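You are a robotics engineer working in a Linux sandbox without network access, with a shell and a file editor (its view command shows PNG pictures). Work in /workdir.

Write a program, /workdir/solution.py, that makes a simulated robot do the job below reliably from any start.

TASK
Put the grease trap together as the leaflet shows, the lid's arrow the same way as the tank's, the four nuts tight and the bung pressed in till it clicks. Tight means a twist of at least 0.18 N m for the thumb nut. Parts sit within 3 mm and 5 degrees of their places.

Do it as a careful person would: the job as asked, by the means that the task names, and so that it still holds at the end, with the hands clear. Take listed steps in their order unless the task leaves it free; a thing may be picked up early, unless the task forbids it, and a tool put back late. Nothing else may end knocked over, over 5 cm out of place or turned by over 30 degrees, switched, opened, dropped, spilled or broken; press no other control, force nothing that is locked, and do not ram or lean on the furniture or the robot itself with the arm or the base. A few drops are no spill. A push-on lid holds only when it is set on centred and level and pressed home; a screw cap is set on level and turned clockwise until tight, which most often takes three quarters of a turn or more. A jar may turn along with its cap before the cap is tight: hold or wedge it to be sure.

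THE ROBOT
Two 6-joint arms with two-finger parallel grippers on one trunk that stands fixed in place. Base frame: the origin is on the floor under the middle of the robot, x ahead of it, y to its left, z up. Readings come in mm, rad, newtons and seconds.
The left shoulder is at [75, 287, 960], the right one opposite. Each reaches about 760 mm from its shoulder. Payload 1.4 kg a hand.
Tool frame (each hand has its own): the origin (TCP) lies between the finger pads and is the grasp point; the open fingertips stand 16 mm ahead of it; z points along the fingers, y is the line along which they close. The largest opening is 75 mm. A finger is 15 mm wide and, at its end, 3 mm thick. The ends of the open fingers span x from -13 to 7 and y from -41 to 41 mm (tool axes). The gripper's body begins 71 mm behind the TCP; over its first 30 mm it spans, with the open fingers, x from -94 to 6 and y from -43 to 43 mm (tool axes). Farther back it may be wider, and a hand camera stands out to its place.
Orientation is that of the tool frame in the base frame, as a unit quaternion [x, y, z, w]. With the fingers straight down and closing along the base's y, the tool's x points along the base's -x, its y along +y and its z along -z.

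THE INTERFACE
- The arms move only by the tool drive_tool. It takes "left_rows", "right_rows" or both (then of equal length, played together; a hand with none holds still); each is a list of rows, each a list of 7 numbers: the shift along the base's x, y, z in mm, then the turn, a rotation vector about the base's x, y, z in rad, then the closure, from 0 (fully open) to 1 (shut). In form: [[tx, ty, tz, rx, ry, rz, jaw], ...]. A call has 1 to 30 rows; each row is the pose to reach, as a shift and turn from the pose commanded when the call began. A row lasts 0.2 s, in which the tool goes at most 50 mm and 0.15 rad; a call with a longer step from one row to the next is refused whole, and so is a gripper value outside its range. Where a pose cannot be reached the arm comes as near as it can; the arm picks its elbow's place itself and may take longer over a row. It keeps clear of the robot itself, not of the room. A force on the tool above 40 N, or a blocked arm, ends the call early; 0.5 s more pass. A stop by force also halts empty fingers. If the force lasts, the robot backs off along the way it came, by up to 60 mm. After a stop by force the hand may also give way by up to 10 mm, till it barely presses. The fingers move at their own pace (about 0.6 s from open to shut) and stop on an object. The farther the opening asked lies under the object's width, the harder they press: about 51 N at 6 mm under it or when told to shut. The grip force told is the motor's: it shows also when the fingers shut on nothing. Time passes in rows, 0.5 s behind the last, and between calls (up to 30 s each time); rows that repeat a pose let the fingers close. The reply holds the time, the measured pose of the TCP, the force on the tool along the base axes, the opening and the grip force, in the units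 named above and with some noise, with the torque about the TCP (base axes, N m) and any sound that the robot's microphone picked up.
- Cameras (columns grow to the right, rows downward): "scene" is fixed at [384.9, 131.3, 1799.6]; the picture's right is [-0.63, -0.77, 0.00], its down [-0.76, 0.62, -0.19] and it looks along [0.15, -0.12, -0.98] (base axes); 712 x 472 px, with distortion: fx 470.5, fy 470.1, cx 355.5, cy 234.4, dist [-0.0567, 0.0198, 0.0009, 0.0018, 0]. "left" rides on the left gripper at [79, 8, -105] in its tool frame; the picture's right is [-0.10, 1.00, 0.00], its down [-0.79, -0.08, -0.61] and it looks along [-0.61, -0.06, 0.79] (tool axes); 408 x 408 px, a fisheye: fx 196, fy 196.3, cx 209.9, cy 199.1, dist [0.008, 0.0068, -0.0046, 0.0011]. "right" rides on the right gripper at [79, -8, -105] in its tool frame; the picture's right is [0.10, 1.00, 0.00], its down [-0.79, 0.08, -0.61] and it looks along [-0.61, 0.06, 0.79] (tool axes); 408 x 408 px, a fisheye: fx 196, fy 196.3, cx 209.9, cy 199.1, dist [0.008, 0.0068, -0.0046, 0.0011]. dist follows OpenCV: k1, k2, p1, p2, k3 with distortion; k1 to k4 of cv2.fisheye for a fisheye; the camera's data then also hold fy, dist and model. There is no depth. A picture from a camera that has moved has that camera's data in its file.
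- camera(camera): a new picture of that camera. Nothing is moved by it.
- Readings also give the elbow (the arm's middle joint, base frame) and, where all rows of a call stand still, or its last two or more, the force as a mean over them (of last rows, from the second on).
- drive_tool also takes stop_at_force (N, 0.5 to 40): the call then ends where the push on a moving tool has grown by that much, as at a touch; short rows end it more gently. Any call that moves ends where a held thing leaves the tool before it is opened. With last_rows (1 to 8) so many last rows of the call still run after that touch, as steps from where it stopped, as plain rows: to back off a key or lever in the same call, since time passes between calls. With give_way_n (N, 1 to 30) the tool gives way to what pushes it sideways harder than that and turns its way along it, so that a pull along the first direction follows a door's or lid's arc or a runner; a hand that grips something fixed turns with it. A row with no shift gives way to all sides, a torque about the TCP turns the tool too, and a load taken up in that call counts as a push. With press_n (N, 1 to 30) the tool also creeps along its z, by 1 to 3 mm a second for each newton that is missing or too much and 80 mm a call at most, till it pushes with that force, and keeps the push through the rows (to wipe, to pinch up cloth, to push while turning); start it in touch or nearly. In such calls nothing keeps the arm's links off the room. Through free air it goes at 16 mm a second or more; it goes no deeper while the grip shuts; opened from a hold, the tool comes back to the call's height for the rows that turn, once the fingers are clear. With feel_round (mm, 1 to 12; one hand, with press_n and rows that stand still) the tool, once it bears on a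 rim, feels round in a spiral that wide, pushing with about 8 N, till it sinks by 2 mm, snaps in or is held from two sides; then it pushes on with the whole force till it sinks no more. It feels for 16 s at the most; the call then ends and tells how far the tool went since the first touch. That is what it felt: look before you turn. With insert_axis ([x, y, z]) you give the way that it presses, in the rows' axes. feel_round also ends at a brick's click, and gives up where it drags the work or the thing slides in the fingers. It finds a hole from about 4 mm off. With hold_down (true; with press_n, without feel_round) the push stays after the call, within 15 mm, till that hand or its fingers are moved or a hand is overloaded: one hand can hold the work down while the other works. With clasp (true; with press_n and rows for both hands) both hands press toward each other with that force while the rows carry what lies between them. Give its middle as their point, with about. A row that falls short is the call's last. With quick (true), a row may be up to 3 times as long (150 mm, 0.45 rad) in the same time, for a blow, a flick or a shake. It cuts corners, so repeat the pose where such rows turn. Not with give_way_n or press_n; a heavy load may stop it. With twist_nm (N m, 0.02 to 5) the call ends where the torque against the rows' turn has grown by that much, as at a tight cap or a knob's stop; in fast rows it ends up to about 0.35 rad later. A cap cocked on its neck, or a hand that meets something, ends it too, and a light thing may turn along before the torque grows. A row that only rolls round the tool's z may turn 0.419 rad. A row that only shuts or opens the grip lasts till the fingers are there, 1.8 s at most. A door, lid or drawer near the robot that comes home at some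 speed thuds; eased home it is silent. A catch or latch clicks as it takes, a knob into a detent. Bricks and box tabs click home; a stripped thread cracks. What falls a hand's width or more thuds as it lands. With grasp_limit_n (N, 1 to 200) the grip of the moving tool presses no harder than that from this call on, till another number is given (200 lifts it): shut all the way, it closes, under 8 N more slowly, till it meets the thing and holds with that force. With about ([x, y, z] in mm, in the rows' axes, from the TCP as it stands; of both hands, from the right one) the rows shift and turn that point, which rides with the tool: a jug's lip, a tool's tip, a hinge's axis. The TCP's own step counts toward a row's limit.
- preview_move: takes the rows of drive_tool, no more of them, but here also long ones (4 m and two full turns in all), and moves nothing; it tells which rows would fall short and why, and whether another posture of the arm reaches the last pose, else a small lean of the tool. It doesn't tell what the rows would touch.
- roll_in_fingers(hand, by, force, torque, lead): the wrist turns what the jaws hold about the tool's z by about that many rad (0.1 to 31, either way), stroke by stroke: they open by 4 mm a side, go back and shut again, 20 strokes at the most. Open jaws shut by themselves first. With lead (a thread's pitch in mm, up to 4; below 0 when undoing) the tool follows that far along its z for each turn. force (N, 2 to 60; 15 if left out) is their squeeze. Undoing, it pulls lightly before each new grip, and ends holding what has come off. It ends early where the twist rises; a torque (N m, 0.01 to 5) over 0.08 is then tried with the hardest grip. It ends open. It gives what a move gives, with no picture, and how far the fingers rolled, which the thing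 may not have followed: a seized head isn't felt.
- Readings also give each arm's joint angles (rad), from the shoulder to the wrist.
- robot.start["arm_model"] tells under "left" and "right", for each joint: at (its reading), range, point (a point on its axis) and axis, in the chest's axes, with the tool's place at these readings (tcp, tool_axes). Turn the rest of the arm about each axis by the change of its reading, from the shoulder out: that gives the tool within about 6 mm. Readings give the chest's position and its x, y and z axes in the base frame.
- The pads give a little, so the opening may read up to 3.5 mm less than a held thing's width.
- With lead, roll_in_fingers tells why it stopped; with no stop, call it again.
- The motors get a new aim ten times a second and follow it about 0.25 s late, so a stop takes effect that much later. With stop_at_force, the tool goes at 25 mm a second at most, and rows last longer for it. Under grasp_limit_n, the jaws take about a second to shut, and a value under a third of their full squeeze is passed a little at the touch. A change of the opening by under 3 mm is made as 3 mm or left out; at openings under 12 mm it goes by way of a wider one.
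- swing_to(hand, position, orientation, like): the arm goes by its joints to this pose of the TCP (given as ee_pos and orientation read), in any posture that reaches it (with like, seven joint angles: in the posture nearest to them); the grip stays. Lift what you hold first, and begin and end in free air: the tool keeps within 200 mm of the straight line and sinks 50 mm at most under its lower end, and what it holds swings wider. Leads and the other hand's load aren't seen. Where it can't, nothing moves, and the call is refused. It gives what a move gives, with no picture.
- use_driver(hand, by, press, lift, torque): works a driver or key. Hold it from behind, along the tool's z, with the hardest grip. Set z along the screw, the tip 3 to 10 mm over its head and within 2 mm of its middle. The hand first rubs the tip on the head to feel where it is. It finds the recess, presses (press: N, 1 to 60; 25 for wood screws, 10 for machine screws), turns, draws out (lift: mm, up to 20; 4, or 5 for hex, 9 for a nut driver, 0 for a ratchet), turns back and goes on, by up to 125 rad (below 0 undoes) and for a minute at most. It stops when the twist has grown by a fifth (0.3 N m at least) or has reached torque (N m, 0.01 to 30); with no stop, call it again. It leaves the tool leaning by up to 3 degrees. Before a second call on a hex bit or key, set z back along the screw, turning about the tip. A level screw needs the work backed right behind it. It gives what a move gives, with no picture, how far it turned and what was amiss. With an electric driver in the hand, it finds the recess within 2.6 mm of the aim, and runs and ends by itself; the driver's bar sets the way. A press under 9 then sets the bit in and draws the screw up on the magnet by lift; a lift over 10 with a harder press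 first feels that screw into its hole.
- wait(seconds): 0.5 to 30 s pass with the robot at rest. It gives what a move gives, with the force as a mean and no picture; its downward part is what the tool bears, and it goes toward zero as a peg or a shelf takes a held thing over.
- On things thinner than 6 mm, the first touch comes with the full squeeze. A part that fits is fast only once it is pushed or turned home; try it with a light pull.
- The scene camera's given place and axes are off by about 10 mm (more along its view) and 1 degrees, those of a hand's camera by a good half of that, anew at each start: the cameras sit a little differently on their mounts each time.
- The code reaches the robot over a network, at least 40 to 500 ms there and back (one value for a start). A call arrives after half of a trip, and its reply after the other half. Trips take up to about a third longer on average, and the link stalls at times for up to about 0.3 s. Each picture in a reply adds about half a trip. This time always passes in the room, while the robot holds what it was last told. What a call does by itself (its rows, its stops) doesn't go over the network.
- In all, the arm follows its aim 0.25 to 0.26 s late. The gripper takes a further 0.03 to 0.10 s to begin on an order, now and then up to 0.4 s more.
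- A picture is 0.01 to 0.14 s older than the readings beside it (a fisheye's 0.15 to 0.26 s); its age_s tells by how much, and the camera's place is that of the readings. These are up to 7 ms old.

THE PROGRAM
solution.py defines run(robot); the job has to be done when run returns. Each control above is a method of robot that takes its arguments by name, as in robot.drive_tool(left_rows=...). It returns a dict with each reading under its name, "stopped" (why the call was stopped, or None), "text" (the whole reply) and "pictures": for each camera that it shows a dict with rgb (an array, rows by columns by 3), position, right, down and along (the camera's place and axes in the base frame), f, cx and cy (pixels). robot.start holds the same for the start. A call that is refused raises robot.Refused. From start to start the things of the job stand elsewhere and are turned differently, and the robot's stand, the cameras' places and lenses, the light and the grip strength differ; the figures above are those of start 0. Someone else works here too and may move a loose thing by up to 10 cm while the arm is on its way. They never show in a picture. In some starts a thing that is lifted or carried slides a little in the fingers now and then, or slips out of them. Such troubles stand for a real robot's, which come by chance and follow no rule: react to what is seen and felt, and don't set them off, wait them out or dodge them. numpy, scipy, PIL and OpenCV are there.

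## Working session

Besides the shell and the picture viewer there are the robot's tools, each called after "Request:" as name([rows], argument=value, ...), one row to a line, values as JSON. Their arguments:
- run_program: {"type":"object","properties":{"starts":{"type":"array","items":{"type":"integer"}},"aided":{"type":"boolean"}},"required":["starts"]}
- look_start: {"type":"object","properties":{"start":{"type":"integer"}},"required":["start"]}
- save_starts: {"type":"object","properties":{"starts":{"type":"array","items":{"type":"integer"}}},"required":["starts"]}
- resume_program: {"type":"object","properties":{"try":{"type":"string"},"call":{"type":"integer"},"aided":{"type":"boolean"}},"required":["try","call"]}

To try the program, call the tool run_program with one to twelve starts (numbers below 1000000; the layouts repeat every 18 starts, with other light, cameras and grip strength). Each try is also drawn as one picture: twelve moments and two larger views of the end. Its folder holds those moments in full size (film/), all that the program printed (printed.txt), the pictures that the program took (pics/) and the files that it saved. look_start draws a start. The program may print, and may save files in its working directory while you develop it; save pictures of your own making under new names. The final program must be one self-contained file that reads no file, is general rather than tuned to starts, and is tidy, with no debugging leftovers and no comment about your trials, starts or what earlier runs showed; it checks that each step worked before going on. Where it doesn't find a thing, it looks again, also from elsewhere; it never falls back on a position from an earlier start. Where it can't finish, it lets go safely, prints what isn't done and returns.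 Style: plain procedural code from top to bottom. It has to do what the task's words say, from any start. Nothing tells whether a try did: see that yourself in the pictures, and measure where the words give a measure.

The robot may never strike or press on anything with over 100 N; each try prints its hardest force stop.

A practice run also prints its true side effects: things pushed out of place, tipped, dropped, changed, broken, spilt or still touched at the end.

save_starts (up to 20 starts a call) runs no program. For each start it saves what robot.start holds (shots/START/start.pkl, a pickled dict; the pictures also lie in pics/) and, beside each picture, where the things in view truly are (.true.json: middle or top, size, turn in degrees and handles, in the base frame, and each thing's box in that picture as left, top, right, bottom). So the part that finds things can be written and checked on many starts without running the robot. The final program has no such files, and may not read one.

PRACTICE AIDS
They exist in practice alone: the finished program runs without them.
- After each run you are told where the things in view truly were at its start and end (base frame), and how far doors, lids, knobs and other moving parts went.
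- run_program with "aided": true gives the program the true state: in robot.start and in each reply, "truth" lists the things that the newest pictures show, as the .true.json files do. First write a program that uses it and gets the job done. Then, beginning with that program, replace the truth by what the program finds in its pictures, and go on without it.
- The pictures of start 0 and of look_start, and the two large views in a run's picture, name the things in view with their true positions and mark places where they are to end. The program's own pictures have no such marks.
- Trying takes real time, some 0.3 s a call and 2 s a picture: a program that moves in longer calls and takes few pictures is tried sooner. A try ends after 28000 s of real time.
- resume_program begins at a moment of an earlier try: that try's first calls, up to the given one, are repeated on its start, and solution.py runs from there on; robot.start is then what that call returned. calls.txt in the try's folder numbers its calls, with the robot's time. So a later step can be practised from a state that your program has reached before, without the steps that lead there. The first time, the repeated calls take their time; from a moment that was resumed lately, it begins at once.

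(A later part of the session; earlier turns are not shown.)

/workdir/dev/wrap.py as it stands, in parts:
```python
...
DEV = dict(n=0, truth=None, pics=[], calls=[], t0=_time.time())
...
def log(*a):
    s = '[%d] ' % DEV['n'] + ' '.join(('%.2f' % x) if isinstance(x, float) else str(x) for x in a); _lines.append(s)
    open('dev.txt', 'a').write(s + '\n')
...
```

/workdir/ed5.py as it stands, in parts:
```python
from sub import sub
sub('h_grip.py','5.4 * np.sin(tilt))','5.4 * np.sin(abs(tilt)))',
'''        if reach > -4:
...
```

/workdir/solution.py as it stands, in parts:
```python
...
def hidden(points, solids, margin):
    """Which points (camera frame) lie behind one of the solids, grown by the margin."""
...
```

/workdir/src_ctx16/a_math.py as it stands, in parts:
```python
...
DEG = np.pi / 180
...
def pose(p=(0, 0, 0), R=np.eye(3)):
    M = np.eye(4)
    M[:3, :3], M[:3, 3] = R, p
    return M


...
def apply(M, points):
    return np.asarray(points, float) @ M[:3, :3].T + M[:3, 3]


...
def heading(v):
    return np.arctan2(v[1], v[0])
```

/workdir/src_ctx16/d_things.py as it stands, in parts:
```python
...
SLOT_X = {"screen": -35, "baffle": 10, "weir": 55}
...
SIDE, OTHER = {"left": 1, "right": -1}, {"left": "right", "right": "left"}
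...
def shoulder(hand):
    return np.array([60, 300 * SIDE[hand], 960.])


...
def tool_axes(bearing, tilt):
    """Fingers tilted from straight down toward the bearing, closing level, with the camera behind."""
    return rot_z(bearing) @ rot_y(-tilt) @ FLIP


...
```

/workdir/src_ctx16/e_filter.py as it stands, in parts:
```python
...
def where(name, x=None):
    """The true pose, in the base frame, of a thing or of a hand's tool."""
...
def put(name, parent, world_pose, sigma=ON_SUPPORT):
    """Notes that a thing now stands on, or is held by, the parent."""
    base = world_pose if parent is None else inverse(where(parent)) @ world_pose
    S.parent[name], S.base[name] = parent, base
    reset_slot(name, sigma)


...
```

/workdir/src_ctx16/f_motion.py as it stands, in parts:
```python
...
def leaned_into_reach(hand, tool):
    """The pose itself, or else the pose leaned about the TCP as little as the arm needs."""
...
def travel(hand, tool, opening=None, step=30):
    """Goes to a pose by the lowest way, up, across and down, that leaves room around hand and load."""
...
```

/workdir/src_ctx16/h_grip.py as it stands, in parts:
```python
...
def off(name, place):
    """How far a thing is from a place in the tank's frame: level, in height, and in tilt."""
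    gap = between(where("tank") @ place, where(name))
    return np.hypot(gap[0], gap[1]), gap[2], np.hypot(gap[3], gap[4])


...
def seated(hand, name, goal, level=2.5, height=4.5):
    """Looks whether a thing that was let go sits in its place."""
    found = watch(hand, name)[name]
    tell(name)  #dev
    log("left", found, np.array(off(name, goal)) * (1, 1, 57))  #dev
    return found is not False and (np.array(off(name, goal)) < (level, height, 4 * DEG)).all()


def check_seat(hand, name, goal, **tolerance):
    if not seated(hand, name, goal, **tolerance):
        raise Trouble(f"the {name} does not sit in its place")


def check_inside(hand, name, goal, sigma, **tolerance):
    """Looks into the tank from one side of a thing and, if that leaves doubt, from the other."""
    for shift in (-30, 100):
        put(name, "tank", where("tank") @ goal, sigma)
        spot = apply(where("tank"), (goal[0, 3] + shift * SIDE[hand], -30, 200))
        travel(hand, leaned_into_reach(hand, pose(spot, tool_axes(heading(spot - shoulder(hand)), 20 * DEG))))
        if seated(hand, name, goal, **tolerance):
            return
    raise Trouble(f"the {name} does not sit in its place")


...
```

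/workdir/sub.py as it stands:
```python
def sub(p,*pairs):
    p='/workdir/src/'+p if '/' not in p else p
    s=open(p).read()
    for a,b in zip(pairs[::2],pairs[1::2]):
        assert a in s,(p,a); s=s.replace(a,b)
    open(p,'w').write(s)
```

```bash
cd /workdir && cat build.py; ls dev; grep -n "DEV" src/*.py dev/prelude.py dev/_*.py 2>/dev/null | cut -c1-170
```

```text
"""build.py final | build.py dev/x.py [run call]"""
import sys,glob,base64,zlib
src=''.join(open(f).read() for f in sorted(glob.glob('/workdir/src/[a-z]_*.py')))
if sys.argv[1]=='final':
    src=''.join(l for l in src.splitlines(True) if not l.rstrip().endswith('#dev'))
else:
    src+=open('/workdir/dev/wrap.py').read()+open(sys.argv[1]).read()
    if len(sys.argv)>2:
        d=sorted(glob.glob('/workdir/runs/%s*'%sys.argv[2]))[0];print(d)
        src+='\nRESUME=(%d,%r)\n'%(int(sys.argv[3]),base64.b64encode(zlib.compress(open(d+'/ck_%s.pkl'%sys.argv[3],'rb').read())).decode())
    src+='\nrun=_dev_run(run)\n'
open('/workdir/solution.py','w').write(src);compile(src,'s','exec')
b1.py
bung2.py
bung3.py
common.py
full.py
held.py
l1.py
l2.py
leaf.py
n1.py
n2.py
n219.py
n3.py
n4.py
n5.py
n6.py
p1.py
regrip.py
retight.py
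stop.py
t1.py
wrap.py
x1.py
x2.py
x3.py
x4.py
x5.py
src/i_steps.py:409:        place = place @ pose(DEV.get('bung_off', (0, 0, 0)))  #dev
```

```bash
cd /workdir && cat dev/stop.py; grep -n "DEV" dev/wrap.py | cut -c1-200
python3 - <<'E'
from sub import sub
sub('h_grip.py','''    for shift in (-30, 100):
''','''    for shift in (-30, 100, 150) if name in SLOT_X else (-30, 100):
''')
E
cat > dev/views.py <<'E'
DEV['troubles']=3;DEV['stop']='done weir'
def check_inside(hand, name, goal, sigma, **tolerance):
    for shift in (150,100,-30):
        put(name, "tank", where("tank") @ goal, sigma)
        spot = apply(where("tank"), (goal[0, 3] + shift * SIDE[hand], -30, 200))
        travel(hand, leaned_into_reach(hand, pose(spot, tool_axes(heading(spot - shoulder(hand)), 20 * DEG))))
        ok=seated(hand, name, goal, **tolerance)
        log('VIEW',name,hand,shift,ok,np.array(off(name,goal))*(1,1,57))
E
```

```text
DEV['troubles']=3; DEV['stop']='done screen'
6:DEV = dict(n=0, truth=None, pics=[], calls=[], t0=_time.time())
13:            out = f(**k); DEV['n'] += 1
14:            if out.get('truth') and name == 'camera': DEV['truth'] = out['truth']
16:                DEV['pics'].append(dict(n=DEV['n'], cam=k['camera'], pic={a: b for a, b in out['pictures'][k['camera']].items() if a != 'rgb'}, png=cv2.imencode('.png', out['pictures'][k['camera']]
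18:                DEV['calls'].append(dict(n=DEV['n'], name=name, k=k, out={a: b for a, b in out.items() if a not in ('pictures', 'truth')}, note=DEV.get('note')))
25:    s = '[%d] ' % DEV['n'] + ' '.join(('%.2f' % x) if isinstance(x, float) else str(x) for x in a); _lines.append(s)
30:    if DEV['pics']: DEV['pics'][-1]['fits'].append(dict(name=name, seen=seen, **({k: fit[k] for k in ('pose', 'match', 'count', 'matches', 'information', 'score')} | {'uv': fit['samples']['uv']} if
36:    f = DEV['pics'][-1]['fits'][-1] if DEV['pics'] and DEV['pics'][-1]['fits'] else {}
42:    key = name.split()[0]; c = [t for t in DEV['truth'] or [] if key in t['name'] and 'leaflet' not in t['name']]
48:    t, k = truth_of(name), truth_of('tank') or DEV.get('tank')
50:    DEV['tank'] = k; W = pose(k['centre'][:2] + [752], rot_z(k['yaw'] * DEG)); M = inverse(where('tank')) @ where(name)
53:    DEV['note'] = label; log('== ' + label, 't=%.0f real=%.0f' % (S.reply['time_s'], _time.time() - DEV['t0']))
54:    _pk.dump(_state(), open('ck_%d.pkl' % DEV['n'], 'wb'))
59:    S.adrift=getattr(S,"adrift",{}); S.robot = robot; DEV["n"] = RESUME[0]; take_reply(robot.wait(seconds=.5)); return True
62:        robot = _Proxy(robot); DEV['truth'] = robot.start.get('truth')
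66:        log('end real=%.0f' % (_time.time() - DEV['t0']))
67:        _pk.dump(dict(pics=DEV['pics'], calls=DEV['calls']), open('log.pkl', 'wb'))
76:    if DEV.get('stop')==what: raise SystemExit
81:    DEV['nt']=DEV.get('nt',0)+label.startswith('trouble')
82:    if DEV.get('stop')==label or DEV['nt']>=DEV.get('troubles',99): raise SystemExit
100:    if DEV.get('trace'): S.robot.camera(camera=hand); tell(name)
```

```bash
cd /workdir && python3 build.py dev/views.py
```

```text
(no output)
```

Request:
run_program(starts=[253,245,258,249], aided=true)

```text
start 253: the program ran to its end; ended at 284 s after 147 calls; force stops 0; side effects: none; picture: runs/089_start253/film.png
truly, at the start (base frame, mm): grease trap tank middle [463.0, 373.0, 818.0], turned -46.0 degrees; perforated screen middle [682.0, 182.0, 797.0], turned -46.0 degrees; arched baffle middle [613.0, 254.0, 798.0], turned -46.0 degrees; low weir middle [648.0, 218.0, 788.0], turned -46.0 degrees; crumb strainer middle [529.0, 137.0, 798.0], turned 44.0 degrees; outlet pipe middle [606.0, 59.0, 792.0], turned -46.0 degrees; trap lid middle [250.0, 531.0, 768.0], turned 44.0 degrees; thumb nut middle [270.0, 360.0, 761.0], turned -46.0 degrees; thumb nut middle [312.0, 317.0, 761.0], turned -46.0 degrees; thumb nut middle [354.0, 274.0, 761.0], turned -46.0 degrees; thumb nut middle [396.0, 231.0, 761.0], turned -46.0 degrees; inspection bung middle [438.0, 188.0, 765.0], turned -46.0 degrees; white parts board middle [433.0, 344.0, 754.0], turned -46.0 degrees
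truly, at the end (base frame, mm): grease trap tank middle [463.0, 373.0, 818.0], turned -46.0 degrees; perforated screen middle [438.0, 398.0, 815.0], turned -46.0 degrees; arched baffle middle [470.0, 366.0, 816.0], turned -46.0 degrees; low weir middle [502.0, 334.0, 806.0], turned -46.0 degrees; crumb strainer middle [529.0, 137.0, 798.0], turned 44.0 degrees; outlet pipe middle [606.0, 58.0, 792.0], turned -46.0 degrees; trap lid middle [250.0, 531.0, 768.0], turned 44.0 degrees; thumb nut middle [270.0, 360.0, 761.0], turned -46.0 degrees; thumb nut middle [312.0, 317.0, 761.0], turned -46.0 degrees; thumb nut middle [354.0, 274.0, 761.0], turned -46.0 degrees; thumb nut middle [396.0, 231.0, 761.0], turned -46.0 degrees; inspection bung middle [438.0, 188.0, 765.0], turned -46.0 degrees; white parts board middle [433.0, 344.0, 754.0], turned -46.0 degrees; grease trap leaflet middle [604.0, 667.0, 873.0], turned -30.0 degrees
EXC SystemExit()

start 245: the program ran to its end; ended at 254 s after 137 calls; force stops 0; side effects: none; picture: runs/089_start245/film.png
truly, at the start (base frame, mm): grease trap tank middle [445.0, -15.0, 818.0], turned -87.0 degrees; perforated screen middle [486.0, -303.0, 797.0], turned -87.0 degrees; arched baffle middle [480.0, -203.0, 798.0], turned -87.0 degrees; low weir middle [483.0, -253.0, 788.0], turned -87.0 degrees; crumb strainer middle [341.0, -237.0, 798.0], turned 3.0 degrees; outlet pipe middle [347.0, -346.0, 792.0], turned -87.0 degrees; trap lid middle [388.0, 244.0, 768.0], turned 3.0 degrees; thumb nut middle [291.0, 101.0, 761.0], turned -87.0 degrees; thumb nut middle [295.0, 41.0, 761.0], turned -87.0 degrees; thumb nut middle [298.0, -19.0, 761.0], turned -87.0 degrees; thumb nut middle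 [302.0, -79.0, 761.0], turned -87.0 degrees; inspection bung middle [305.0, -138.0, 765.0], turned -87.0 degrees; white parts board middle [403.0, -18.0, 754.0], turned -87.0 degrees
truly, at the end (base frame, mm): grease trap tank middle [445.0, -15.0, 818.0], turned -87.0 degrees; perforated screen middle [442.0, 20.0, 815.0], turned -87.0 degrees; arched baffle middle [446.0, -25.0, 816.0], turned -87.0 degrees; low weir middle [448.0, -70.0, 806.0], turned -87.0 degrees; crumb strainer middle [341.0, -237.0, 798.0], turned 3.0 degrees; outlet pipe middle [347.0, -346.0, 792.0], turned -87.0 degrees; trap lid middle [388.0, 244.0, 768.0], turned 3.0 degrees; thumb nut middle [291.0, 101.0, 761.0], turned -87.0 degrees; thumb nut middle [295.0, 41.0, 761.0], turned -87.0 degrees; thumb nut middle [298.0, -19.0, 761.0], turned -87.0 degrees; thumb nut middle [301.0, -79.0, 761.0], turned -87.0 degrees; inspection bung middle [305.0, -138.0, 765.0], turned -87.0 degrees; white parts board middle [403.0, -18.0, 754.0], turned -87.0 degrees; tart middle [516.0, 433.0, 754.0], turned 147.0 degrees; tart middle [516.0, 516.0, 754.0], turned 90.0 degrees; grease trap leaflet middle [767.0, 2.0, 873.0], turned -97.0 degrees
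EXC SystemExit()

start 258: the program ran to its end; ended at 295 s after 182 calls; force stops 0; side effects: none; picture: runs/089_start258/film.png
truly, at the start (base frame, mm): grease trap tank middle [584.0, -67.0, 818.0], turned -95.0 degrees; perforated screen middle [583.0, -358.0, 797.0], turned -95.0 degrees; arched baffle middle [592.0, -258.0, 798.0], turned -95.0 degrees; low weir middle [588.0, -308.0, 788.0], turned -95.0 degrees; crumb strainer middle [449.0, -271.0, 798.0], turned -5.0 degrees; outlet pipe middle [440.0, -381.0, 792.0], turned -95.0 degrees; trap lid middle [564.0, 198.0, 768.0], turned -5.0 degrees; thumb nut middle [448.0, 70.0, 761.0], turned -95.0 degrees; thumb nut middle [443.0, 10.0, 761.0], turned -95.0 degrees; thumb nut middle [438.0, -50.0, 761.0], turned -95.0 degrees; thumb nut middle [433.0, -109.0, 761.0], turned -95.0 degrees; inspection bung middle [428.0, -169.0, 765.0], turned -95.0 degrees; white parts board middle [542.0, -63.0, 754.0], turned -95.0 degrees
truly, at the end (base frame, mm): grease trap tank middle [551.0, -61.0, 818.0], turned -76.0 degrees; perforated screen middle [542.0, -27.0, 815.0], turned -76.0 degrees; arched baffle middle [554.0, -70.0, 816.0], turned -76.0 degrees; low weir middle [565.0, -113.0, 806.0], turned -76.0 degrees; crumb strainer middle [449.0, -271.0, 798.0], turned -5.0 degrees; outlet pipe middle [440.0, -381.0, 792.0], turned -95.0 degrees; trap lid middle [564.0, 198.0, 768.0], turned -5.0 degrees; thumb nut middle [448.0, 70.0, 761.0], turned -95.0 degrees; thumb nut middle [443.0, 10.0, 761.0], turned -95.0 degrees; thumb nut middle [438.0, -50.0, 761.0], turned -95.0 degrees; thumb nut middle [433.0, -109.0, 761.0], turned -95.0 degrees; inspection bung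 middle [428.0, -169.0, 765.0], turned -95.0 degrees; white parts board middle [542.0, -64.0, 754.0], turned -95.0 degrees; grease trap leaflet middle [879.0, -91.0, 873.0], turned -105.0 degrees
EXC SystemExit()

start 249: the program ran to its end; ended at 264 s after 171 calls; force stops 0; side effects: none; picture: runs/089_start249/film.png
truly, at the start (base frame, mm): grease trap tank middle [451.0, 365.0, 818.0], turned -46.0 degrees; perforated screen middle [670.0, 173.0, 797.0], turned -46.0 degrees; arched baffle middle [601.0, 245.0, 798.0], turned -46.0 degrees; low weir middle [636.0, 209.0, 788.0], turned -46.0 degrees; crumb strainer middle [517.0, 129.0, 798.0], turned 44.0 degrees; outlet pipe middle [594.0, 50.0, 792.0], turned -46.0 degrees; trap lid middle [239.0, 524.0, 768.0], turned 44.0 degrees; thumb nut middle [259.0, 352.0, 761.0], turned -46.0 degrees; thumb nut middle [300.0, 309.0, 761.0], turned -46.0 degrees; thumb nut middle [342.0, 266.0, 761.0], turned -46.0 degrees; thumb nut middle [384.0, 223.0, 761.0], turned -46.0 degrees; inspection bung middle [426.0, 180.0, 765.0], turned -46.0 degrees; white parts board middle [421.0, 336.0, 754.0], turned -46.0 degrees
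truly, at the end (base frame, mm): grease trap tank middle [451.0, 365.0, 818.0], turned -46.0 degrees; perforated screen middle [426.0, 390.0, 815.0], turned -46.0 degrees; arched baffle middle [459.0, 358.0, 816.0], turned -46.0 degrees; low weir middle [490.0, 326.0, 806.0], turned -46.0 degrees; crumb strainer middle [517.0, 129.0, 798.0], turned 44.0 degrees; outlet pipe middle [594.0, 50.0, 792.0], turned -46.0 degrees; trap lid middle [238.0, 523.0, 768.0], turned 44.0 degrees; thumb nut middle [259.0, 352.0, 761.0], turned -46.0 degrees; thumb nut middle [300.0, 309.0, 761.0], turned -46.0 degrees; thumb nut middle [342.0, 266.0, 761.0], turned -46.0 degrees; thumb nut middle [384.0, 223.0, 761.0], turned -46.0 degrees; inspection bung middle [426.0, 180.0, 765.0], turned -46.0 degrees; white parts board middle [421.0, 335.0, 754.0], turned -46.0 degrees; grease trap leaflet middle [753.0, 574.0, 873.0], turned -55.0 degrees
EXC SystemExit()
```

```bash
cd /workdir; for r in runs/089*; do echo $r; grep "VIEW\|TROUBLE" $r/dev.txt; done
```

```text
runs/089_start245
[45] VIEW screen right 150 True [0. 0. 0.]
[47] VIEW screen right 100 True [0.2 0.1 0.2]
[49] VIEW screen right -30 True [ 0.3 -3.3  1.2]
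[90] VIEW baffle right 150 True [0.1 1.3 0. ]
[92] VIEW baffle right 100 True [0.3 1.4 0.4]
[94] VIEW baffle right -30 True [0.2 1.5 0.1]
[133] VIEW weir right 150 False [0. 0. 0.]
[135] VIEW weir right 100 True [0.5 1.  0.2]
[137] VIEW weir right -30 True [0.2 1.2 0.2]
runs/089_start249
[60] VIEW screen left 150 True [0.9 1.5 1.6]
[62] VIEW screen left 100 False [0.4 6.9 0.6]
[64] VIEW screen left -30 True [ 0.2 -3.   1. ]
[116] VIEW baffle left 150 True [0.3 1.4 0.1]
[118] VIEW baffle left 100 True [0.1 1.9 0.3]
[120] VIEW baffle left -30 True [0.7 1.8 0.7]
[167] VIEW weir left 150 True [0. 0. 0.]
[169] VIEW weir left 100 True [1.4 0.5 1.6]
[171] VIEW weir left -30 True [0.2 2.  0.3]
runs/089_start253
[46] VIEW screen left 150 True [ 0.8 -0.   1.4]
[48] VIEW screen left 100 False [0.3 6.9 0.6]
[50] VIEW screen left -30 True [ 0.2 -3.9  0.9]
[88] VIEW baffle left 150 True [0.2 1.6 0.2]
[90] VIEW baffle left 100 True [0.2 2.9 0.4]
[92] VIEW baffle left -30 True [0.5 1.6 0.4]
[143] VIEW weir left 150 True [0. 0. 0.]
[145] VIEW weir left 100 True [0.1 0.1 0.1]
[147] VIEW weir left -30 True [0.2 1.6 0.3]
runs/089_start258
[90] VIEW screen right 150 True [0.1 0.3 0.1]
[92] VIEW screen right 100 True [0.6 0.3 1.5]
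[94] VIEW screen right -30 True [0.1 0.6 0.3]
[131] VIEW baffle right 150 True [0.3 1.  0.4]
[133] VIEW baffle right 100 True [0.7 0.3 0.5]
[135] VIEW baffle right -30 True [0.2 0.8 0.1]
[178] VIEW weir right 150 True [0.1 0.9 0.1]
[180] VIEW weir right 100 True [0.4 1.  0.3]
[182] VIEW weir right -30 True [0.3 1.  0.1]
```

```bash
cd /workdir && cat runs/0[78]*/dev.txt | grep -B1 "\] left None" | grep -o "truth [a-z]*" | sort | uniq -c; cat runs/0[78]*/dev.txt | grep -c "\] left None";  cat runs/0[78]*/dev.txt | grep -c "\] left True"; grep -B1 "\] left None" runs/0[78]*/dev.txt | cut -c1-150 | head -40
```

```text
      1 truth screen
      2 truth weir
3
736
runs/089_start245/dev.txt-[45]   truth screen [-35.1  -1.2  18. ] yaw 0.00 tilt 0 | belief [-35.  -0.  18.] yaw -0.0 tilt 0.0
runs/089_start245/dev.txt:[45] left None [0. 0. 0.]
--
runs/089_start249/dev.txt-[167]   truth weir [55.1  1.  18. ] yaw 0.00 tilt 0 | belief [55. -0. 18.] yaw -0.0 tilt 0.0
runs/089_start249/dev.txt:[167] left None [0. 0. 0.]
--
runs/089_start253/dev.txt-[143]   truth weir [55.1  1.  18. ] yaw 0.00 tilt 0 | belief [55.  0. 18.] yaw 0.0 tilt 0.0
runs/089_start253/dev.txt:[143] left None [0. 0. 0.]
```

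```bash
cd /workdir && python3 - <<'E'
from sub import sub
sub('h_grip.py','''"""Looks whether a thing that was let go sits in its place."""''','''"""Looks whether a thing that was let go sits in its place; None if it is hidden."""''',
'''    return found is not False and (np.array(off(name, goal)) < (level, height, 4 * DEG)).all()''',
'''    return found and bool((np.array(off(name, goal)) < (level, height, 4 * DEG)).all())''',
'''    if not seated(hand, name, goal, **tolerance):
        raise''','''    if seated(hand, name, goal, **tolerance) is False:
        raise''')
E
grep -n -A26 "^def seated" src/h_grip.py; grep -n "seated(" src/*.py
python3 build.py final && cp solution.py final_v2.py && cp -r src src_ctx16b && wc -l solution.py && awk 'length>120' solution.py | wc -l && grep -n "truth\|#dev\|DEV\|log(\|tell(\|checkpoint\|trace(" solution.py; python3 -c "
import solution,re
s=open('solution.py').read();print('\n\n\n\n' in s, repr(s[-80:]))"; diff <(cat final_v1.py) solution.py | head -220
```

```text
490:def seated(hand, name, goal, level=2.5, height=4.5):
491-    """Looks whether a thing that was let go sits in its place; None if it is hidden."""
492-    found = watch(hand, name)[name]
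493-    tell(name)  #dev
494-    log("left", found, np.array(off(name, goal)) * (1, 1, 57))  #dev
495-    return found and bool((np.array(off(name, goal)) < (level, height, 4 * DEG)).all())
496-
497-
498-def check_seat(hand, name, goal, **tolerance):
499-    if seated(hand, name, goal, **tolerance) is False:
500-        raise Trouble(f"the {name} does not sit in its place")
501-
502-
503-def check_inside(hand, name, goal, sigma, **tolerance):
504-    """Looks into the tank from one side of a thing and, if that leaves doubt, from the other."""
505-    for shift in (-30, 100, 150) if name in SLOT_X else (-30, 100):
506-        put(name, "tank", where("tank") @ goal, sigma)
507-        spot = apply(where("tank"), (goal[0, 3] + shift * SIDE[hand], -30, 200))
508-        travel(hand, leaned_into_reach(hand, pose(spot, tool_axes(heading(spot - shoulder(hand)), 20 * DEG))))
509-        if seated(hand, name, goal, **tolerance):
510-            return
511-    raise Trouble(f"the {name} does not sit in its place")
512-
513-
514-def recover():
515-    """After a step went wrong, trusts the bearings less and brings the working hand into a safe state."""
516-    hand = S.working
src/h_grip.py:490:def seated(hand, name, goal, level=2.5, height=4.5):
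src/h_grip.py:499:    if seated(hand, name, goal, **tolerance) is False:
src/h_grip.py:509:        if seated(hand, name, goal, **tolerance):
2211 solution.py
0
304:        table = np.pad(np.log(.4 + odds) * samples["weight"][:, None], ((0, 0), (1, 1)), constant_values=-.5)
342:            "score": worth * np.log(.4 + odds.sum(1)) @ samples["weight"] - .5 * away @ prior @ away}
1085:    r, g, b = np.moveaxis(np.log(cv2.GaussianBlur(picture["rgb"], (0, 0), .7).astype(np.float32) + 12), 2, 0)
False 'in(step[0] for step in steps) if steps else "The grease trap is put together.")\n'
1140c1140,1141
< ROUND = ["pipe", "bung", *NUTS]
---
> SMALL = ["bung", *NUTS]
> ROUND = ["pipe", *SMALL]
1299a1301,1310
> def view_room(hand, tool, point, scene):
>     """How near the line of sight from the hand's camera to a point comes to the things of a scene."""
>     return distance(np.linspace(apply(tool, S.base[hand][:3, 3]), point, 30), scene)
> 
> 
> def blind(hand, name, tool, scene):
>     """Whether the hand's camera would lose sight of a small thing that stands on the board."""
>     return name in SMALL and S.parent[name] == "board" and view_room(hand, tool, apply(stand(name), 12 * UP), scene) < 5
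> 
> 
1351c1362
<                 options.append((score, hand, grip, grips[k]))
---
>                 options.append((score - 40 * blind(hand, name, start @ grip, scene), hand, grip, grips[k]))
1538,1539c1549,1550
<         sight = np.linspace(apply(spot @ S.grip, S.base[hand][:3, 3]), apply(spot, (0, -40, 20)), 20)
<         return ease(hand, spot @ S.grip, 12, scene, 30) + min(distance(sight, scene), 4)
---
>         view = view_room(hand, spot @ S.grip, apply(spot, (0, -40, 20)), scene)
>         return ease(hand, spot @ S.grip, 12, scene, 30) + min(view, 4)
1625,1626c1636,1638
<     if name in ("bung", *NUTS) and S.parent[name] == "board" and near_tank:
<         if room_from_above(stand(name) @ grip, opening_for(name), obstacles("trunk", "board", "bung", *NUTS)) < 2:
---
>     if name in SMALL and S.parent[name] == "board" and near_tank:
>         tool, scene = stand(name) @ grip, obstacles("trunk", "board", *set(SMALL) & set(riders("board")))
>         if room_from_above(tool, opening_for(name), scene) < 2 or blind(hand, name, tool, scene):
1711c1723
<     """Looks whether a thing that was let go sits in its place."""
---
>     """Looks whether a thing that was let go sits in its place; None if it is hidden."""
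1713c1725
<     return found is not False and (np.array(off(name, goal)) < (level, height, 4 * DEG)).all()
---
>     return found and bool((np.array(off(name, goal)) < (level, height, 4 * DEG)).all())
1717c1729
<     if not seated(hand, name, goal, **tolerance):
---
>     if seated(hand, name, goal, **tolerance) is False:
1723c1735
<     for shift in (-30, 100):
---
>     for shift in (-30, 100, 150) if name in SLOT_X else (-30, 100):
2103a2116,2122
> def spare_wrist(hand, push, spot):
>     """A push at a spot, slanted as far as it takes to keep the torque on the soft wrist under 1.5 N m."""
>     lever = arm_jacobian(hand, S.q[hand], spot)[:3, 3] / 1000
>     level, excess = lever * (1, 1, 0), lever @ push - np.clip(lever @ push, -1.5, 1.5)
>     return push - excess * level / (level @ level)
> 
> 
2105c2124,2125
<     """Presses the bung down harder and harder while it sinks; tells whether it has snapped in."""
---
>     """Presses the bung down harder and harder while it sinks; tells whether it has clicked."""
>     guide(hand, name, [raised(place, 1)], .6)
2107,2109c2127,2130
<     for force in (1, 5, 9, 12, 14, 16, 18, 20, 22, 24):
<         drive(hand, pressing(hand, [tool_for(name, raised(place, 1))] * 2, -force * UP, where(name)[:3, 3]))
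<         if S.reply.get("heard"):
---
>     for force in (1, 5, 9, *range(12, 29, 2)):
>         spot = where(name)[:3, 3]
>         drive(hand, pressing(hand, [tool_for(name, raised(place, 1))] * 2, spare_wrist(hand, -force * UP, spot), spot))
>         if "snap" in S.reply.get("heard", ""):
2113c2134
<         if force > 13 and heights[1] - heights[-1] < 1.2:
---
>         if force > 13 and heights[0] - heights[-1] < 1:
2115c2136
<     return heights[1] - heights[-1] > 4.2
---
>     return False
2126a2148,2149
>         guide(hand, name, [raised(place, 5)], 1.5)
>         line_up(hand, name, raised(place, 5), .7, .02, load=False)
```

Request:
run_program(starts=[265,266,267,268,269,270,271,272,273,274,275,276])

```text
start 265: the program ran to its end; ended at 1333 s after 810 calls; force stops 1, the hardest at 40 N; side effects: none; picture: runs/090_start265/film.png
truly, at the start (base frame, mm): grease trap tank middle [452.0, 374.0, 818.0], turned -43.0 degrees; perforated screen middle [681.0, 195.0, 797.0], turned -43.0 degrees; arched baffle middle [608.0, 263.0, 798.0], turned -43.0 degrees; low weir middle [644.0, 229.0, 788.0], turned -43.0 degrees; crumb strainer middle [531.0, 142.0, 798.0], turned 47.0 degrees; outlet pipe middle [612.0, 68.0, 792.0], turned -43.0 degrees; trap lid middle [230.0, 520.0, 768.0], turned 47.0 degrees; thumb nut middle [260.0, 350.0, 761.0], turned -43.0 degrees; thumb nut middle [304.0, 310.0, 761.0], turned -43.0 degrees; thumb nut middle [348.0, 269.0, 761.0], turned -43.0 degrees; thumb nut middle [393.0, 228.0, 761.0], turned -43.0 degrees; inspection bung middle [437.0, 188.0, 765.0], turned -43.0 degrees; white parts board middle [423.0, 343.0, 754.0], turned -43.0 degrees
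truly, at the end (base frame, mm): grease trap tank middle [452.0, 374.0, 818.0], turned -43.0 degrees; trap lid middle [452.0, 374.0, 881.0], turned -43.0 degrees; thumb nut middle [322.0, 393.0, 880.0], turned -1.0 degrees; thumb nut middle [481.0, 246.0, 880.0], turned -54.0 degrees; thumb nut middle [581.0, 355.0, 880.0], turned -41.0 degrees; thumb nut middle [423.0, 501.0, 880.0], turned -7.0 degrees; inspection bung middle [510.0, 319.0, 877.0], turned 77.0 degrees; white parts board middle [423.0, 343.0, 754.0], turned -43.0 degrees; tart middle [200.0, 741.0, 754.0], turned -168.0 degrees
nut 4: tightened with 0.48 N m
far right nut: the left arm was stopped: stopped in row 4 (left hand): the force on the tool passed its limit at 40 N (the readings are from after the stop); the commanded pose is now the measured one
nut 3: tightened with 0.50 N m
nut 2: tightened with 0.41 N m
nut 1: tightened with 0.37 N m
The grease trap is put together.

start 266: the program ran to its end; ended at 1349 s after 893 calls; force stops 0; side effects: none; picture: runs/090_start266/film.png
truly, at the start (base frame, mm): grease trap tank middle [472.0, 393.0, 818.0], turned -37.0 degrees; perforated screen middle [719.0, 240.0, 797.0], turned -37.0 degrees; arched baffle middle [638.0, 299.0, 798.0], turned -37.0 degrees; low weir middle [679.0, 270.0, 788.0], turned -37.0 degrees; crumb strainer middle [575.0, 171.0, 798.0], turned 53.0 degrees; outlet pipe middle [663.0, 106.0, 792.0], turned -37.0 degrees; trap lid middle [236.0, 516.0, 768.0], turned 53.0 degrees; thumb nut middle [284.0, 350.0, 761.0], turned -37.0 degrees; thumb nut middle [332.0, 314.0, 761.0], turned -37.0 degrees; thumb nut middle [380.0, 278.0, 761.0], turned -37.0 degrees; thumb nut middle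 [428.0, 242.0, 761.0], turned -37.0 degrees; inspection bung middle [476.0, 207.0, 765.0], turned -37.0 degrees; white parts board middle [447.0, 360.0, 754.0], turned -37.0 degrees
truly, at the end (base frame, mm): grease trap tank middle [471.0, 393.0, 818.0], turned -37.0 degrees; trap lid middle [470.0, 393.0, 881.0], turned -37.0 degrees; thumb nut middle [341.0, 398.0, 880.0], turned -26.0 degrees; thumb nut middle [514.0, 269.0, 880.0], turned -48.0 degrees; thumb nut middle [429.0, 517.0, 880.0], turned -27.0 degrees; thumb nut middle [602.0, 388.0, 880.0], turned -53.0 degrees; inspection bung middle [534.0, 345.0, 877.0], turned -7.0 degrees; white parts board middle [447.0, 360.0, 754.0], turned -37.0 degrees
lid: the left arm was stopped: stopped in row 6 (left hand): the held thing left the tool; the commanded pose is now the measured one
lid: the lid has shifted in the fingers
lid: the lid has shifted in the fingers
nut 3: tightened with 0.60 N m
nut 4: tightened with 0.45 N m
nut 2: tightened with 0.34 N m
nut 1: tightened with 0.49 N m
The grease trap is put together.

start 267: the program ran to its end; ended at 1478 s after 888 calls; force stops 0; side effects: none; picture: runs/090_start267/film.png
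truly, at the start (base frame, mm): grease trap tank middle [451.0, 365.0, 818.0], turned -46.0 degrees; perforated screen middle [670.0, 173.0, 797.0], turned -46.0 degrees; arched baffle middle [601.0, 245.0, 798.0], turned -46.0 degrees; low weir middle [636.0, 209.0, 788.0], turned -46.0 degrees; crumb strainer middle [517.0, 129.0, 798.0], turned 44.0 degrees; outlet pipe middle [594.0, 50.0, 792.0], turned -46.0 degrees; trap lid middle [239.0, 524.0, 768.0], turned 44.0 degrees; thumb nut middle [259.0, 352.0, 761.0], turned -46.0 degrees; thumb nut middle [300.0, 309.0, 761.0], turned -46.0 degrees; thumb nut middle [342.0, 266.0, 761.0], turned -46.0 degrees; thumb nut middle [384.0, 223.0, 761.0], turned -46.0 degrees; inspection bung middle [426.0, 180.0, 765.0], turned -46.0 degrees; white parts board middle [421.0, 336.0, 754.0], turned -46.0 degrees
truly, at the end (base frame, mm): grease trap tank middle [451.0, 365.0, 818.0], turned -46.0 degrees; trap lid middle [452.0, 365.0, 881.0], turned -46.0 degrees; thumb nut middle [579.0, 339.0, 880.0], turned 165.0 degrees; thumb nut middle [473.0, 236.0, 880.0], turned -59.0 degrees; thumb nut middle [323.0, 391.0, 880.0], turned -29.0 degrees; thumb nut middle [429.0, 494.0, 880.0], turned -15.0 degrees; inspection bung middle [507.0, 307.0, 877.0], turned 75.0 degrees; white parts board middle [421.0, 336.0, 754.0], turned -46.0 degrees; tart middle [200.0, 741.0, 754.0], turned -168.0 degrees
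nut 4: tightened with 0.54 N m
far right nut: the fingers do not get to their grip
nut 1: tightened with 0.38 N m
nut 2: tightened with 0.45 N m
nut 3: tightened with 0.52 N m
The grease trap is put together.

start 268: the program ran to its end; ended at 1475 s after 885 calls; force stops 0; side effects: none; picture: runs/090_start268/film.png
truly, at the start (base frame, mm): grease trap tank middle [489.0, 391.0, 818.0], turned -48.0 degrees; perforated screen middle [702.0, 193.0, 797.0], turned -48.0 degrees; arched baffle middle [635.0, 267.0, 798.0], turned -48.0 degrees; low weir middle [668.0, 230.0, 788.0], turned -48.0 degrees; crumb strainer middle [547.0, 154.0, 798.0], turned 42.0 degrees; outlet pipe middle [621.0, 72.0, 792.0], turned -48.0 degrees; trap lid middle [281.0, 556.0, 768.0], turned 42.0 degrees; thumb nut middle [296.0, 385.0, 761.0], turned -48.0 degrees; thumb nut middle [336.0, 340.0, 761.0], turned -48.0 degrees; thumb nut middle [377.0, 296.0, 761.0], turned -48.0 degrees; thumb nut middle [417.0, 252.0, 761.0], turned -48.0 degrees; inspection bung middle [458.0, 207.0, 765.0], turned -48.0 degrees; white parts board middle [458.0, 363.0, 754.0], turned -48.0 degrees
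truly, at the end (base frame, mm): grease trap tank middle [489.0, 391.0, 818.0], turned -48.0 degrees; trap lid middle [489.0, 391.0, 881.0], turned -48.0 degrees; thumb nut middle [507.0, 261.0, 880.0], turned -53.0 degrees; thumb nut middle [616.0, 361.0, 880.0], turned -37.0 degrees; thumb nut middle [470.0, 521.0, 880.0], turned -24.0 degrees; thumb nut middle [361.0, 421.0, 880.0], turned -15.0 degrees; inspection bung middle [543.0, 331.0, 877.0], turned -18.0 degrees; white parts board middle [458.0, 363.0, 754.0], turned -48.0 degrees; grease trap leaflet middle [620.0, 603.0, 873.0], turned -43.0 degrees; tart middle [200.0, 741.0, 754.0], turned -168.0 degrees
lid: the left arm was stopped: stopped in row 6 (left hand): the held thing left the tool; the commanded pose is now the measured one
far left nut: the nut 4 has moved
nut 3: tightened with 0.55 N m
nut 2: tightened with 0.61 N m
nut 1: tightened with 0.53 N m
near left nut: the nut 4 stood too near the tank
nut 4: tightened with 0.64 N m
The grease trap is put together.

start 269: the program ran to its end; ended at 1438 s after 824 calls; force stops 0; side effects: none; picture: runs/090_start269/film.png
truly, at the start (base frame, mm): grease trap tank middle [450.0, 365.0, 818.0], turned -42.0 degrees; perforated screen middle [682.0, 190.0, 797.0], turned -42.0 degrees; arched baffle middle [608.0, 256.0, 798.0], turned -42.0 degrees; low weir middle [645.0, 223.0, 788.0], turned -42.0 degrees; crumb strainer middle [533.0, 134.0, 798.0], turned 48.0 degrees; outlet pipe middle [615.0, 61.0, 792.0], turned -42.0 degrees; trap lid middle [226.0, 507.0, 768.0], turned 48.0 degrees; thumb nut middle [259.0, 338.0, 761.0], turned -42.0 degrees; thumb nut middle [303.0, 298.0, 761.0], turned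 -42.0 degrees; thumb nut middle [348.0, 258.0, 761.0], turned -42.0 degrees; thumb nut middle [393.0, 218.0, 761.0], turned -42.0 degrees; inspection bung middle [438.0, 178.0, 765.0], turned -42.0 degrees; white parts board middle [422.0, 333.0, 754.0], turned -42.0 degrees; tart middle [200.0, 741.0, 754.0], turned -168.0 degrees; grease trap leaflet middle [715.0, 499.0, 873.0], turned -52.0 degrees
truly, at the end (base frame, mm): grease trap tank middle [449.0, 365.0, 818.0], turned -42.0 degrees; trap lid middle [450.0, 365.0, 881.0], turned -42.0 degrees; thumb nut middle [320.0, 381.0, 880.0], turned -8.0 degrees; thumb nut middle [481.0, 238.0, 880.0], turned -112.0 degrees; thumb nut middle [418.0, 492.0, 880.0], turned -39.0 degrees; thumb nut middle [579.0, 348.0, 880.0], turned -68.0 degrees; inspection bung middle [510.0, 311.0, 877.0], turned -12.0 degrees; white parts board middle [422.0, 333.0, 754.0], turned -42.0 degrees; tart middle [200.0, 741.0, 754.0], turned -168.0 degrees
centring the strainer: the strainer stands aside of its place
pipe: the left arm was stopped: stopped in row 11 (left hand): the held thing left the tool; the commanded pose is now the measured one
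nut 3: tightened with 0.41 N m
nut 4: tightened with 0.42 N m
nut 2: tightened with 0.38 N m
nut 1: tightened with 0.34 N m
The grease trap is put together.

start 270: the program ran to its end; ended at 1420 s after 944 calls; force stops 0; side effects: none; picture: runs/090_start270/film.png
truly, at the start (base frame, mm): grease trap tank middle [565.0, -80.0, 818.0], turned -93.0 degrees; perforated screen middle [576.0, -371.0, 797.0], turned -93.0 degrees; arched baffle middle [580.0, -271.0, 798.0], turned -93.0 degrees; low weir middle [578.0, -321.0, 788.0], turned -93.0 degrees; crumb strainer middle [438.0, -290.0, 798.0], turned -3.0 degrees; outlet pipe middle [433.0, -400.0, 792.0], turned -93.0 degrees; trap lid middle [534.0, 183.0, 768.0], turned -3.0 degrees; thumb nut middle [423.0, 51.0, 761.0], turned -93.0 degrees; thumb nut middle [421.0, -9.0, 761.0], turned -93.0 degrees; thumb nut middle [418.0, -69.0, 761.0], turned -93.0 degrees; thumb nut middle [415.0, -129.0, 761.0], turned -93.0 degrees; inspection bung middle [413.0, -189.0, 765.0], turned -93.0 degrees; white parts board middle [523.0, -78.0, 754.0], turned -93.0 degrees
truly, at the end (base frame, mm): grease trap tank middle [563.0, -62.0, 818.0], turned -93.0 degrees; trap lid middle [564.0, -63.0, 881.0], turned -93.0 degrees; thumb nut middle [495.0, 50.0, 880.0], turned -151.0 degrees; thumb nut middle [483.0, -166.0, 880.0], turned 145.0 degrees; thumb nut middle [631.0, -174.0, 880.0], turned -146.0 degrees; thumb nut middle [643.0, 42.0, 880.0], turned 170.0 degrees; inspection bung middle [560.0, -143.0, 877.0], turned -94.0 degrees
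nut 4: tightened with 0.46 N m
nut 3: tightened with 0.57 N m
nut 2: tightened with 0.61 N m
near left nut: the nut 1 has moved
near left nut: the nut 1 has moved
nut 1: tightened with 0.52 N m
The grease trap is put together.

start 271: the program ran to its end; ended at 1521 s after 785 calls; force stops 0; side effects: none; picture: runs/090_start271/film.png
truly, at the start (base frame, mm): grease trap tank middle [463.0, 373.0, 818.0], turned -46.0 degrees; perforated screen middle [682.0, 182.0, 797.0], turned -46.0 degrees; arched baffle middle [613.0, 254.0, 798.0], turned -46.0 degrees; low weir middle [648.0, 218.0, 788.0], turned -46.0 degrees; crumb strainer middle [529.0, 137.0, 798.0], turned 44.0 degrees; outlet pipe middle [606.0, 59.0, 792.0], turned -46.0 degrees; trap lid middle [250.0, 531.0, 768.0], turned 44.0 degrees; thumb nut middle [270.0, 360.0, 761.0], turned -46.0 degrees; thumb nut middle [312.0, 317.0, 761.0], turned -46.0 degrees; thumb nut middle [354.0, 274.0, 761.0], turned -46.0 degrees; thumb nut middle [396.0, 231.0, 761.0], turned -46.0 degrees; inspection bung middle [438.0, 188.0, 765.0], turned -46.0 degrees; white parts board middle [433.0, 344.0, 754.0], turned -46.0 degrees
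truly, at the end (base frame, mm): grease trap tank middle [463.0, 373.0, 818.0], turned -46.0 degrees; trap lid middle [463.0, 373.0, 881.0], turned -46.0 degrees; thumb nut middle [334.0, 399.0, 880.0], turned -12.0 degrees; thumb nut middle [485.0, 244.0, 880.0], turned 6.0 degrees; thumb nut middle [591.0, 347.0, 880.0], turned -44.0 degrees; thumb nut middle [440.0, 502.0, 880.0], turned -74.0 degrees; inspection bung middle [518.0, 315.0, 877.0], turned -90.0 degrees; white parts board middle [433.0, 344.0, 754.0], turned -46.0 degrees; tart middle [200.0, 741.0, 754.0], turned -168.0 degrees; grease trap leaflet middle [604.0, 667.0, 873.0], turned -30.0 degrees
lid: the lid has moved
nut 4: tightened with 0.46 N m
nut 3: tightened with 0.48 N m
nut 2: tightened with 0.28 N m
nut 1: tightened with 0.44 N m
The grease trap is put together.

start 272: the program ran to its end; ended at 1190 s after 750 calls; force stops 0; side effects: none; picture: runs/090_start272/film.png
truly, at the start (base frame, mm): grease trap tank middle [470.0, 382.0, 818.0], turned -41.0 degrees; perforated screen middle [703.0, 208.0, 797.0], turned -41.0 degrees; arched baffle middle [628.0, 275.0, 798.0], turned -41.0 degrees; low weir middle [666.0, 241.0, 788.0], turned -41.0 degrees; crumb strainer middle [554.0, 152.0, 798.0], turned 49.0 degrees; outlet pipe middle [637.0, 79.0, 792.0], turned -41.0 degrees; trap lid middle [246.0, 524.0, 768.0], turned 49.0 degrees; thumb nut middle [279.0, 354.0, 761.0], turned -41.0 degrees; thumb nut middle [324.0, 315.0, 761.0], turned -41.0 degrees; thumb nut middle [369.0, 275.0, 761.0], turned -41.0 degrees; thumb nut middle [414.0, 235.0, 761.0], turned -41.0 degrees; inspection bung middle [459.0, 196.0, 765.0], turned -41.0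 degrees; white parts board middle [442.0, 351.0, 754.0], turned -41.0 degrees
truly, at the end (base frame, mm): grease trap tank middle [470.0, 382.0, 818.0], turned -41.0 degrees; trap lid middle [470.0, 382.0, 881.0], turned -42.0 degrees; thumb nut middle [340.0, 398.0, 880.0], turned -29.0 degrees; thumb nut middle [502.0, 255.0, 880.0], turned -54.0 degrees; thumb nut middle [600.0, 366.0, 880.0], turned -64.0 degrees; thumb nut middle [438.0, 509.0, 880.0], turned -6.0 degrees; inspection bung middle [529.0, 329.0, 877.0], turned -11.0 degrees; white parts board middle [442.0, 351.0, 754.0], turned -41.0 degrees; grease trap leaflet middle [545.0, 650.0, 873.0], turned -48.0 degrees; tart middle [200.0, 741.0, 754.0], turned -168.0 degrees
nut 4: tightened with 0.46 N m
nut 3: tightened with 0.45 N m
nut 2: tightened with 0.44 N m
nut 1: tightened with 0.42 N m
The grease trap is put together.

start 273: the program ran to its end; ended at 1645 s after 818 calls; force stops 0; side effects: none; picture: runs/090_start273/film.png
truly, at the start (base frame, mm): grease trap tank middle [480.0, 370.0, 818.0], turned -51.0 degrees; perforated screen middle [682.0, 161.0, 797.0], turned -51.0 degrees; arched baffle middle [619.0, 238.0, 798.0], turned -51.0 degrees; low weir middle [651.0, 200.0, 788.0], turned -51.0 degrees; crumb strainer middle [526.0, 129.0, 798.0], turned 39.0 degrees; outlet pipe middle [596.0, 44.0, 792.0], turned -51.0 degrees; trap lid middle [281.0, 545.0, 768.0], turned 39.0 degrees; thumb nut middle [287.0, 373.0, 761.0], turned -51.0 degrees; thumb nut middle [325.0, 327.0, 761.0], turned -51.0 degrees; thumb nut middle [363.0, 280.0, 761.0], turned -51.0 degrees; thumb nut middle [401.0, 234.0, 761.0], turned -51.0 degrees;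 inspection bung middle [439.0, 188.0, 765.0], turned -51.0 degrees; white parts board middle [447.0, 343.0, 754.0], turned -51.0 degrees
truly, at the end (base frame, mm): grease trap tank middle [479.0, 370.0, 818.0], turned -51.0 degrees; trap lid middle [479.0, 371.0, 881.0], turned -51.0 degrees; thumb nut middle [490.0, 239.0, 880.0], turned 22.0 degrees; thumb nut middle [354.0, 407.0, 880.0], turned -37.0 degrees; thumb nut middle [605.0, 333.0, 880.0], turned -126.0 degrees; thumb nut middle [468.0, 500.0, 880.0], turned -22.0 degrees; inspection bung middle [530.0, 309.0, 877.0], turned -20.0 degrees; white parts board middle [447.0, 343.0, 754.0], turned -51.0 degrees; tart middle [200.0, 741.0, 754.0], turned -168.0 degrees; grease trap leaflet middle [600.0, 668.0, 873.0], turned -37.0 degrees
strainer: the strainer has moved
nut 4: tightened with 0.31 N m
nut 3: tightened with 0.45 N m
nut 1: tightened with 0.47 N m
nut 2: tightened with 0.45 N m
The grease trap is put together.

start 274: the program ran to its end; ended at 1246 s after 809 calls; force stops 0; side effects: none; picture: runs/090_start274/film.png
truly, at the start (base frame, mm): grease trap tank middle [446.0, 362.0, 818.0], turned -46.0 degrees; perforated screen middle [665.0, 171.0, 797.0], turned -46.0 degrees; arched baffle middle [595.0, 243.0, 798.0], turned -46.0 degrees; low weir middle [630.0, 207.0, 788.0], turned -46.0 degrees; crumb strainer middle [511.0, 127.0, 798.0], turned 44.0 degrees; outlet pipe middle [588.0, 48.0, 792.0], turned -46.0 degrees; trap lid middle [233.0, 521.0, 768.0], turned 44.0 degrees; thumb nut middle [253.0, 350.0, 761.0], turned -46.0 degrees; thumb nut middle [295.0, 307.0, 761.0], turned -46.0 degrees; thumb nut middle [337.0, 264.0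, 761.0], turned -46.0 degrees; thumb nut middle [378.0, 221.0, 761.0], turned -46.0 degrees; inspection bung middle [420.0, 177.0, 765.0], turned -46.0 degrees; white parts board middle [415.0, 333.0, 754.0], turned -46.0 degrees
truly, at the end (base frame, mm): grease trap tank middle [445.0, 362.0, 818.0], turned -46.0 degrees; trap lid middle [446.0, 362.0, 881.0], turned -46.0 degrees; thumb nut middle [317.0, 389.0, 880.0], turned 1.0 degrees; thumb nut middle [467.0, 233.0, 880.0], turned -58.0 degrees; thumb nut middle [574.0, 336.0, 880.0], turned -61.0 degrees; thumb nut middle [423.0, 491.0, 880.0], turned -19.0 degrees; inspection bung middle [501.0, 304.0, 877.0], turned 75.0 degrees; white parts board middle [415.0, 333.0, 754.0], turned -46.0 degrees; tart middle [200.0, 741.0, 754.0], turned -168.0 degrees
nut 4: tightened with 0.45 N m
nut 3: tightened with 0.42 N m
nut 2: tightened with 0.37 N m
nut 1: tightened with 0.36 N m
The grease trap is put together.

start 275: the program ran to its end; ended at 1505 s after 1017 calls; force stops 0; side effects: none; picture: runs/090_start275/film.png
truly, at the start (base frame, mm): grease trap tank middle [561.0, -44.0, 818.0], turned -90.0 degrees; perforated screen middle [585.0, -334.0, 797.0], turned -90.0 degrees; arched baffle middle [585.0, -234.0, 798.0], turned -90.0 degrees; low weir middle [585.0, -284.0, 788.0], turned -90.0 degrees; crumb strainer middle [444.0, -259.0, 798.0], turned 0.0 degrees; outlet pipe middle [444.0, -369.0, 792.0], turned -90.0 degrees; trap lid middle [519.0, 218.0, 768.0], turned 0.0 degrees; thumb nut middle [414.0, 81.0, 761.0], turned -90.0 degrees; thumb nut middle [414.0, 21.0, 761.0], turned -90.0 degrees; thumb nut middle [414.0, -39.0, 761.0], turned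 -90.0 degrees; thumb nut middle [414.0, -99.0, 761.0], turned -90.0 degrees; inspection bung middle [414.0, -159.0, 765.0], turned -90.0 degrees; white parts board middle [519.0, -44.0, 754.0], turned -90.0 degrees
truly, at the end (base frame, mm): grease trap tank middle [553.0, -36.0, 818.0], turned -91.0 degrees; trap lid middle [554.0, -37.0, 881.0], turned -91.0 degrees; thumb nut middle [480.0, 73.0, 880.0], turned -131.0 degrees; thumb nut middle [626.0, -145.0, 880.0], turned -119.0 degrees; thumb nut middle [478.0, -143.0, 880.0], turned 150.0 degrees; thumb nut middle [628.0, 71.0, 880.0], turned -176.0 degrees; inspection bung middle [553.0, -117.0, 877.0], turned -91.0 degrees
lid: the lid has moved
nut 4: tightened with 0.49 N m
nut 2: tightened with 0.40 N m
nut 3: tightened with 0.38 N m
nut 1: tightened with 0.53 N m
The grease trap is put together.

start 276: the program ran to its end; ended at 1887 s after 975 calls; force stops 0; side effects: none; picture: runs/090_start276/film.png
truly, at the start (base frame, mm): grease trap tank middle [584.0, -67.0, 818.0], turned -95.0 degrees; perforated screen middle [583.0, -358.0, 797.0], turned -95.0 degrees; arched baffle middle [592.0, -258.0, 798.0], turned -95.0 degrees; low weir middle [588.0, -308.0, 788.0], turned -95.0 degrees; crumb strainer middle [449.0, -271.0, 798.0], turned -5.0 degrees; outlet pipe middle [440.0, -381.0, 792.0], turned -95.0 degrees; trap lid middle [564.0, 198.0, 768.0], turned -5.0 degrees; thumb nut middle [448.0, 70.0, 761.0], turned -95.0 degrees; thumb nut middle [443.0, 10.0, 761.0], turned -95.0 degrees; thumb nut middle [438.0, -50.0, 761.0], turned -95.0 degrees; thumb nut middle [433.0, -109.0, 761.0], turned -95.0 degrees; inspection bung middle [428.0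, -169.0, 765.0], turned -95.0 degrees; white parts board middle [542.0, -63.0, 754.0], turned -95.0 degrees
truly, at the end (base frame, mm): grease trap tank middle [576.0, -43.0, 818.0], turned -93.0 degrees; trap lid middle [577.0, -44.0, 881.0], turned -93.0 degrees; thumb nut middle [507.0, 68.0, 880.0], turned -150.0 degrees; thumb nut middle [497.0, -147.0, 880.0], turned 49.0 degrees; thumb nut middle [645.0, -154.0, 880.0], turned -126.0 degrees; thumb nut middle [655.0, 61.0, 880.0], turned 161.0 degrees; inspection bung middle [573.0, -124.0, 877.0], turned -77.0 degrees
nut 4: tightened with 0.59 N m
nut 3: tightened with 0.47 N m
nut 2: tightened with 0.32 N m
nut 1: tightened with 0.51 N m
The grease trap is put together.
```

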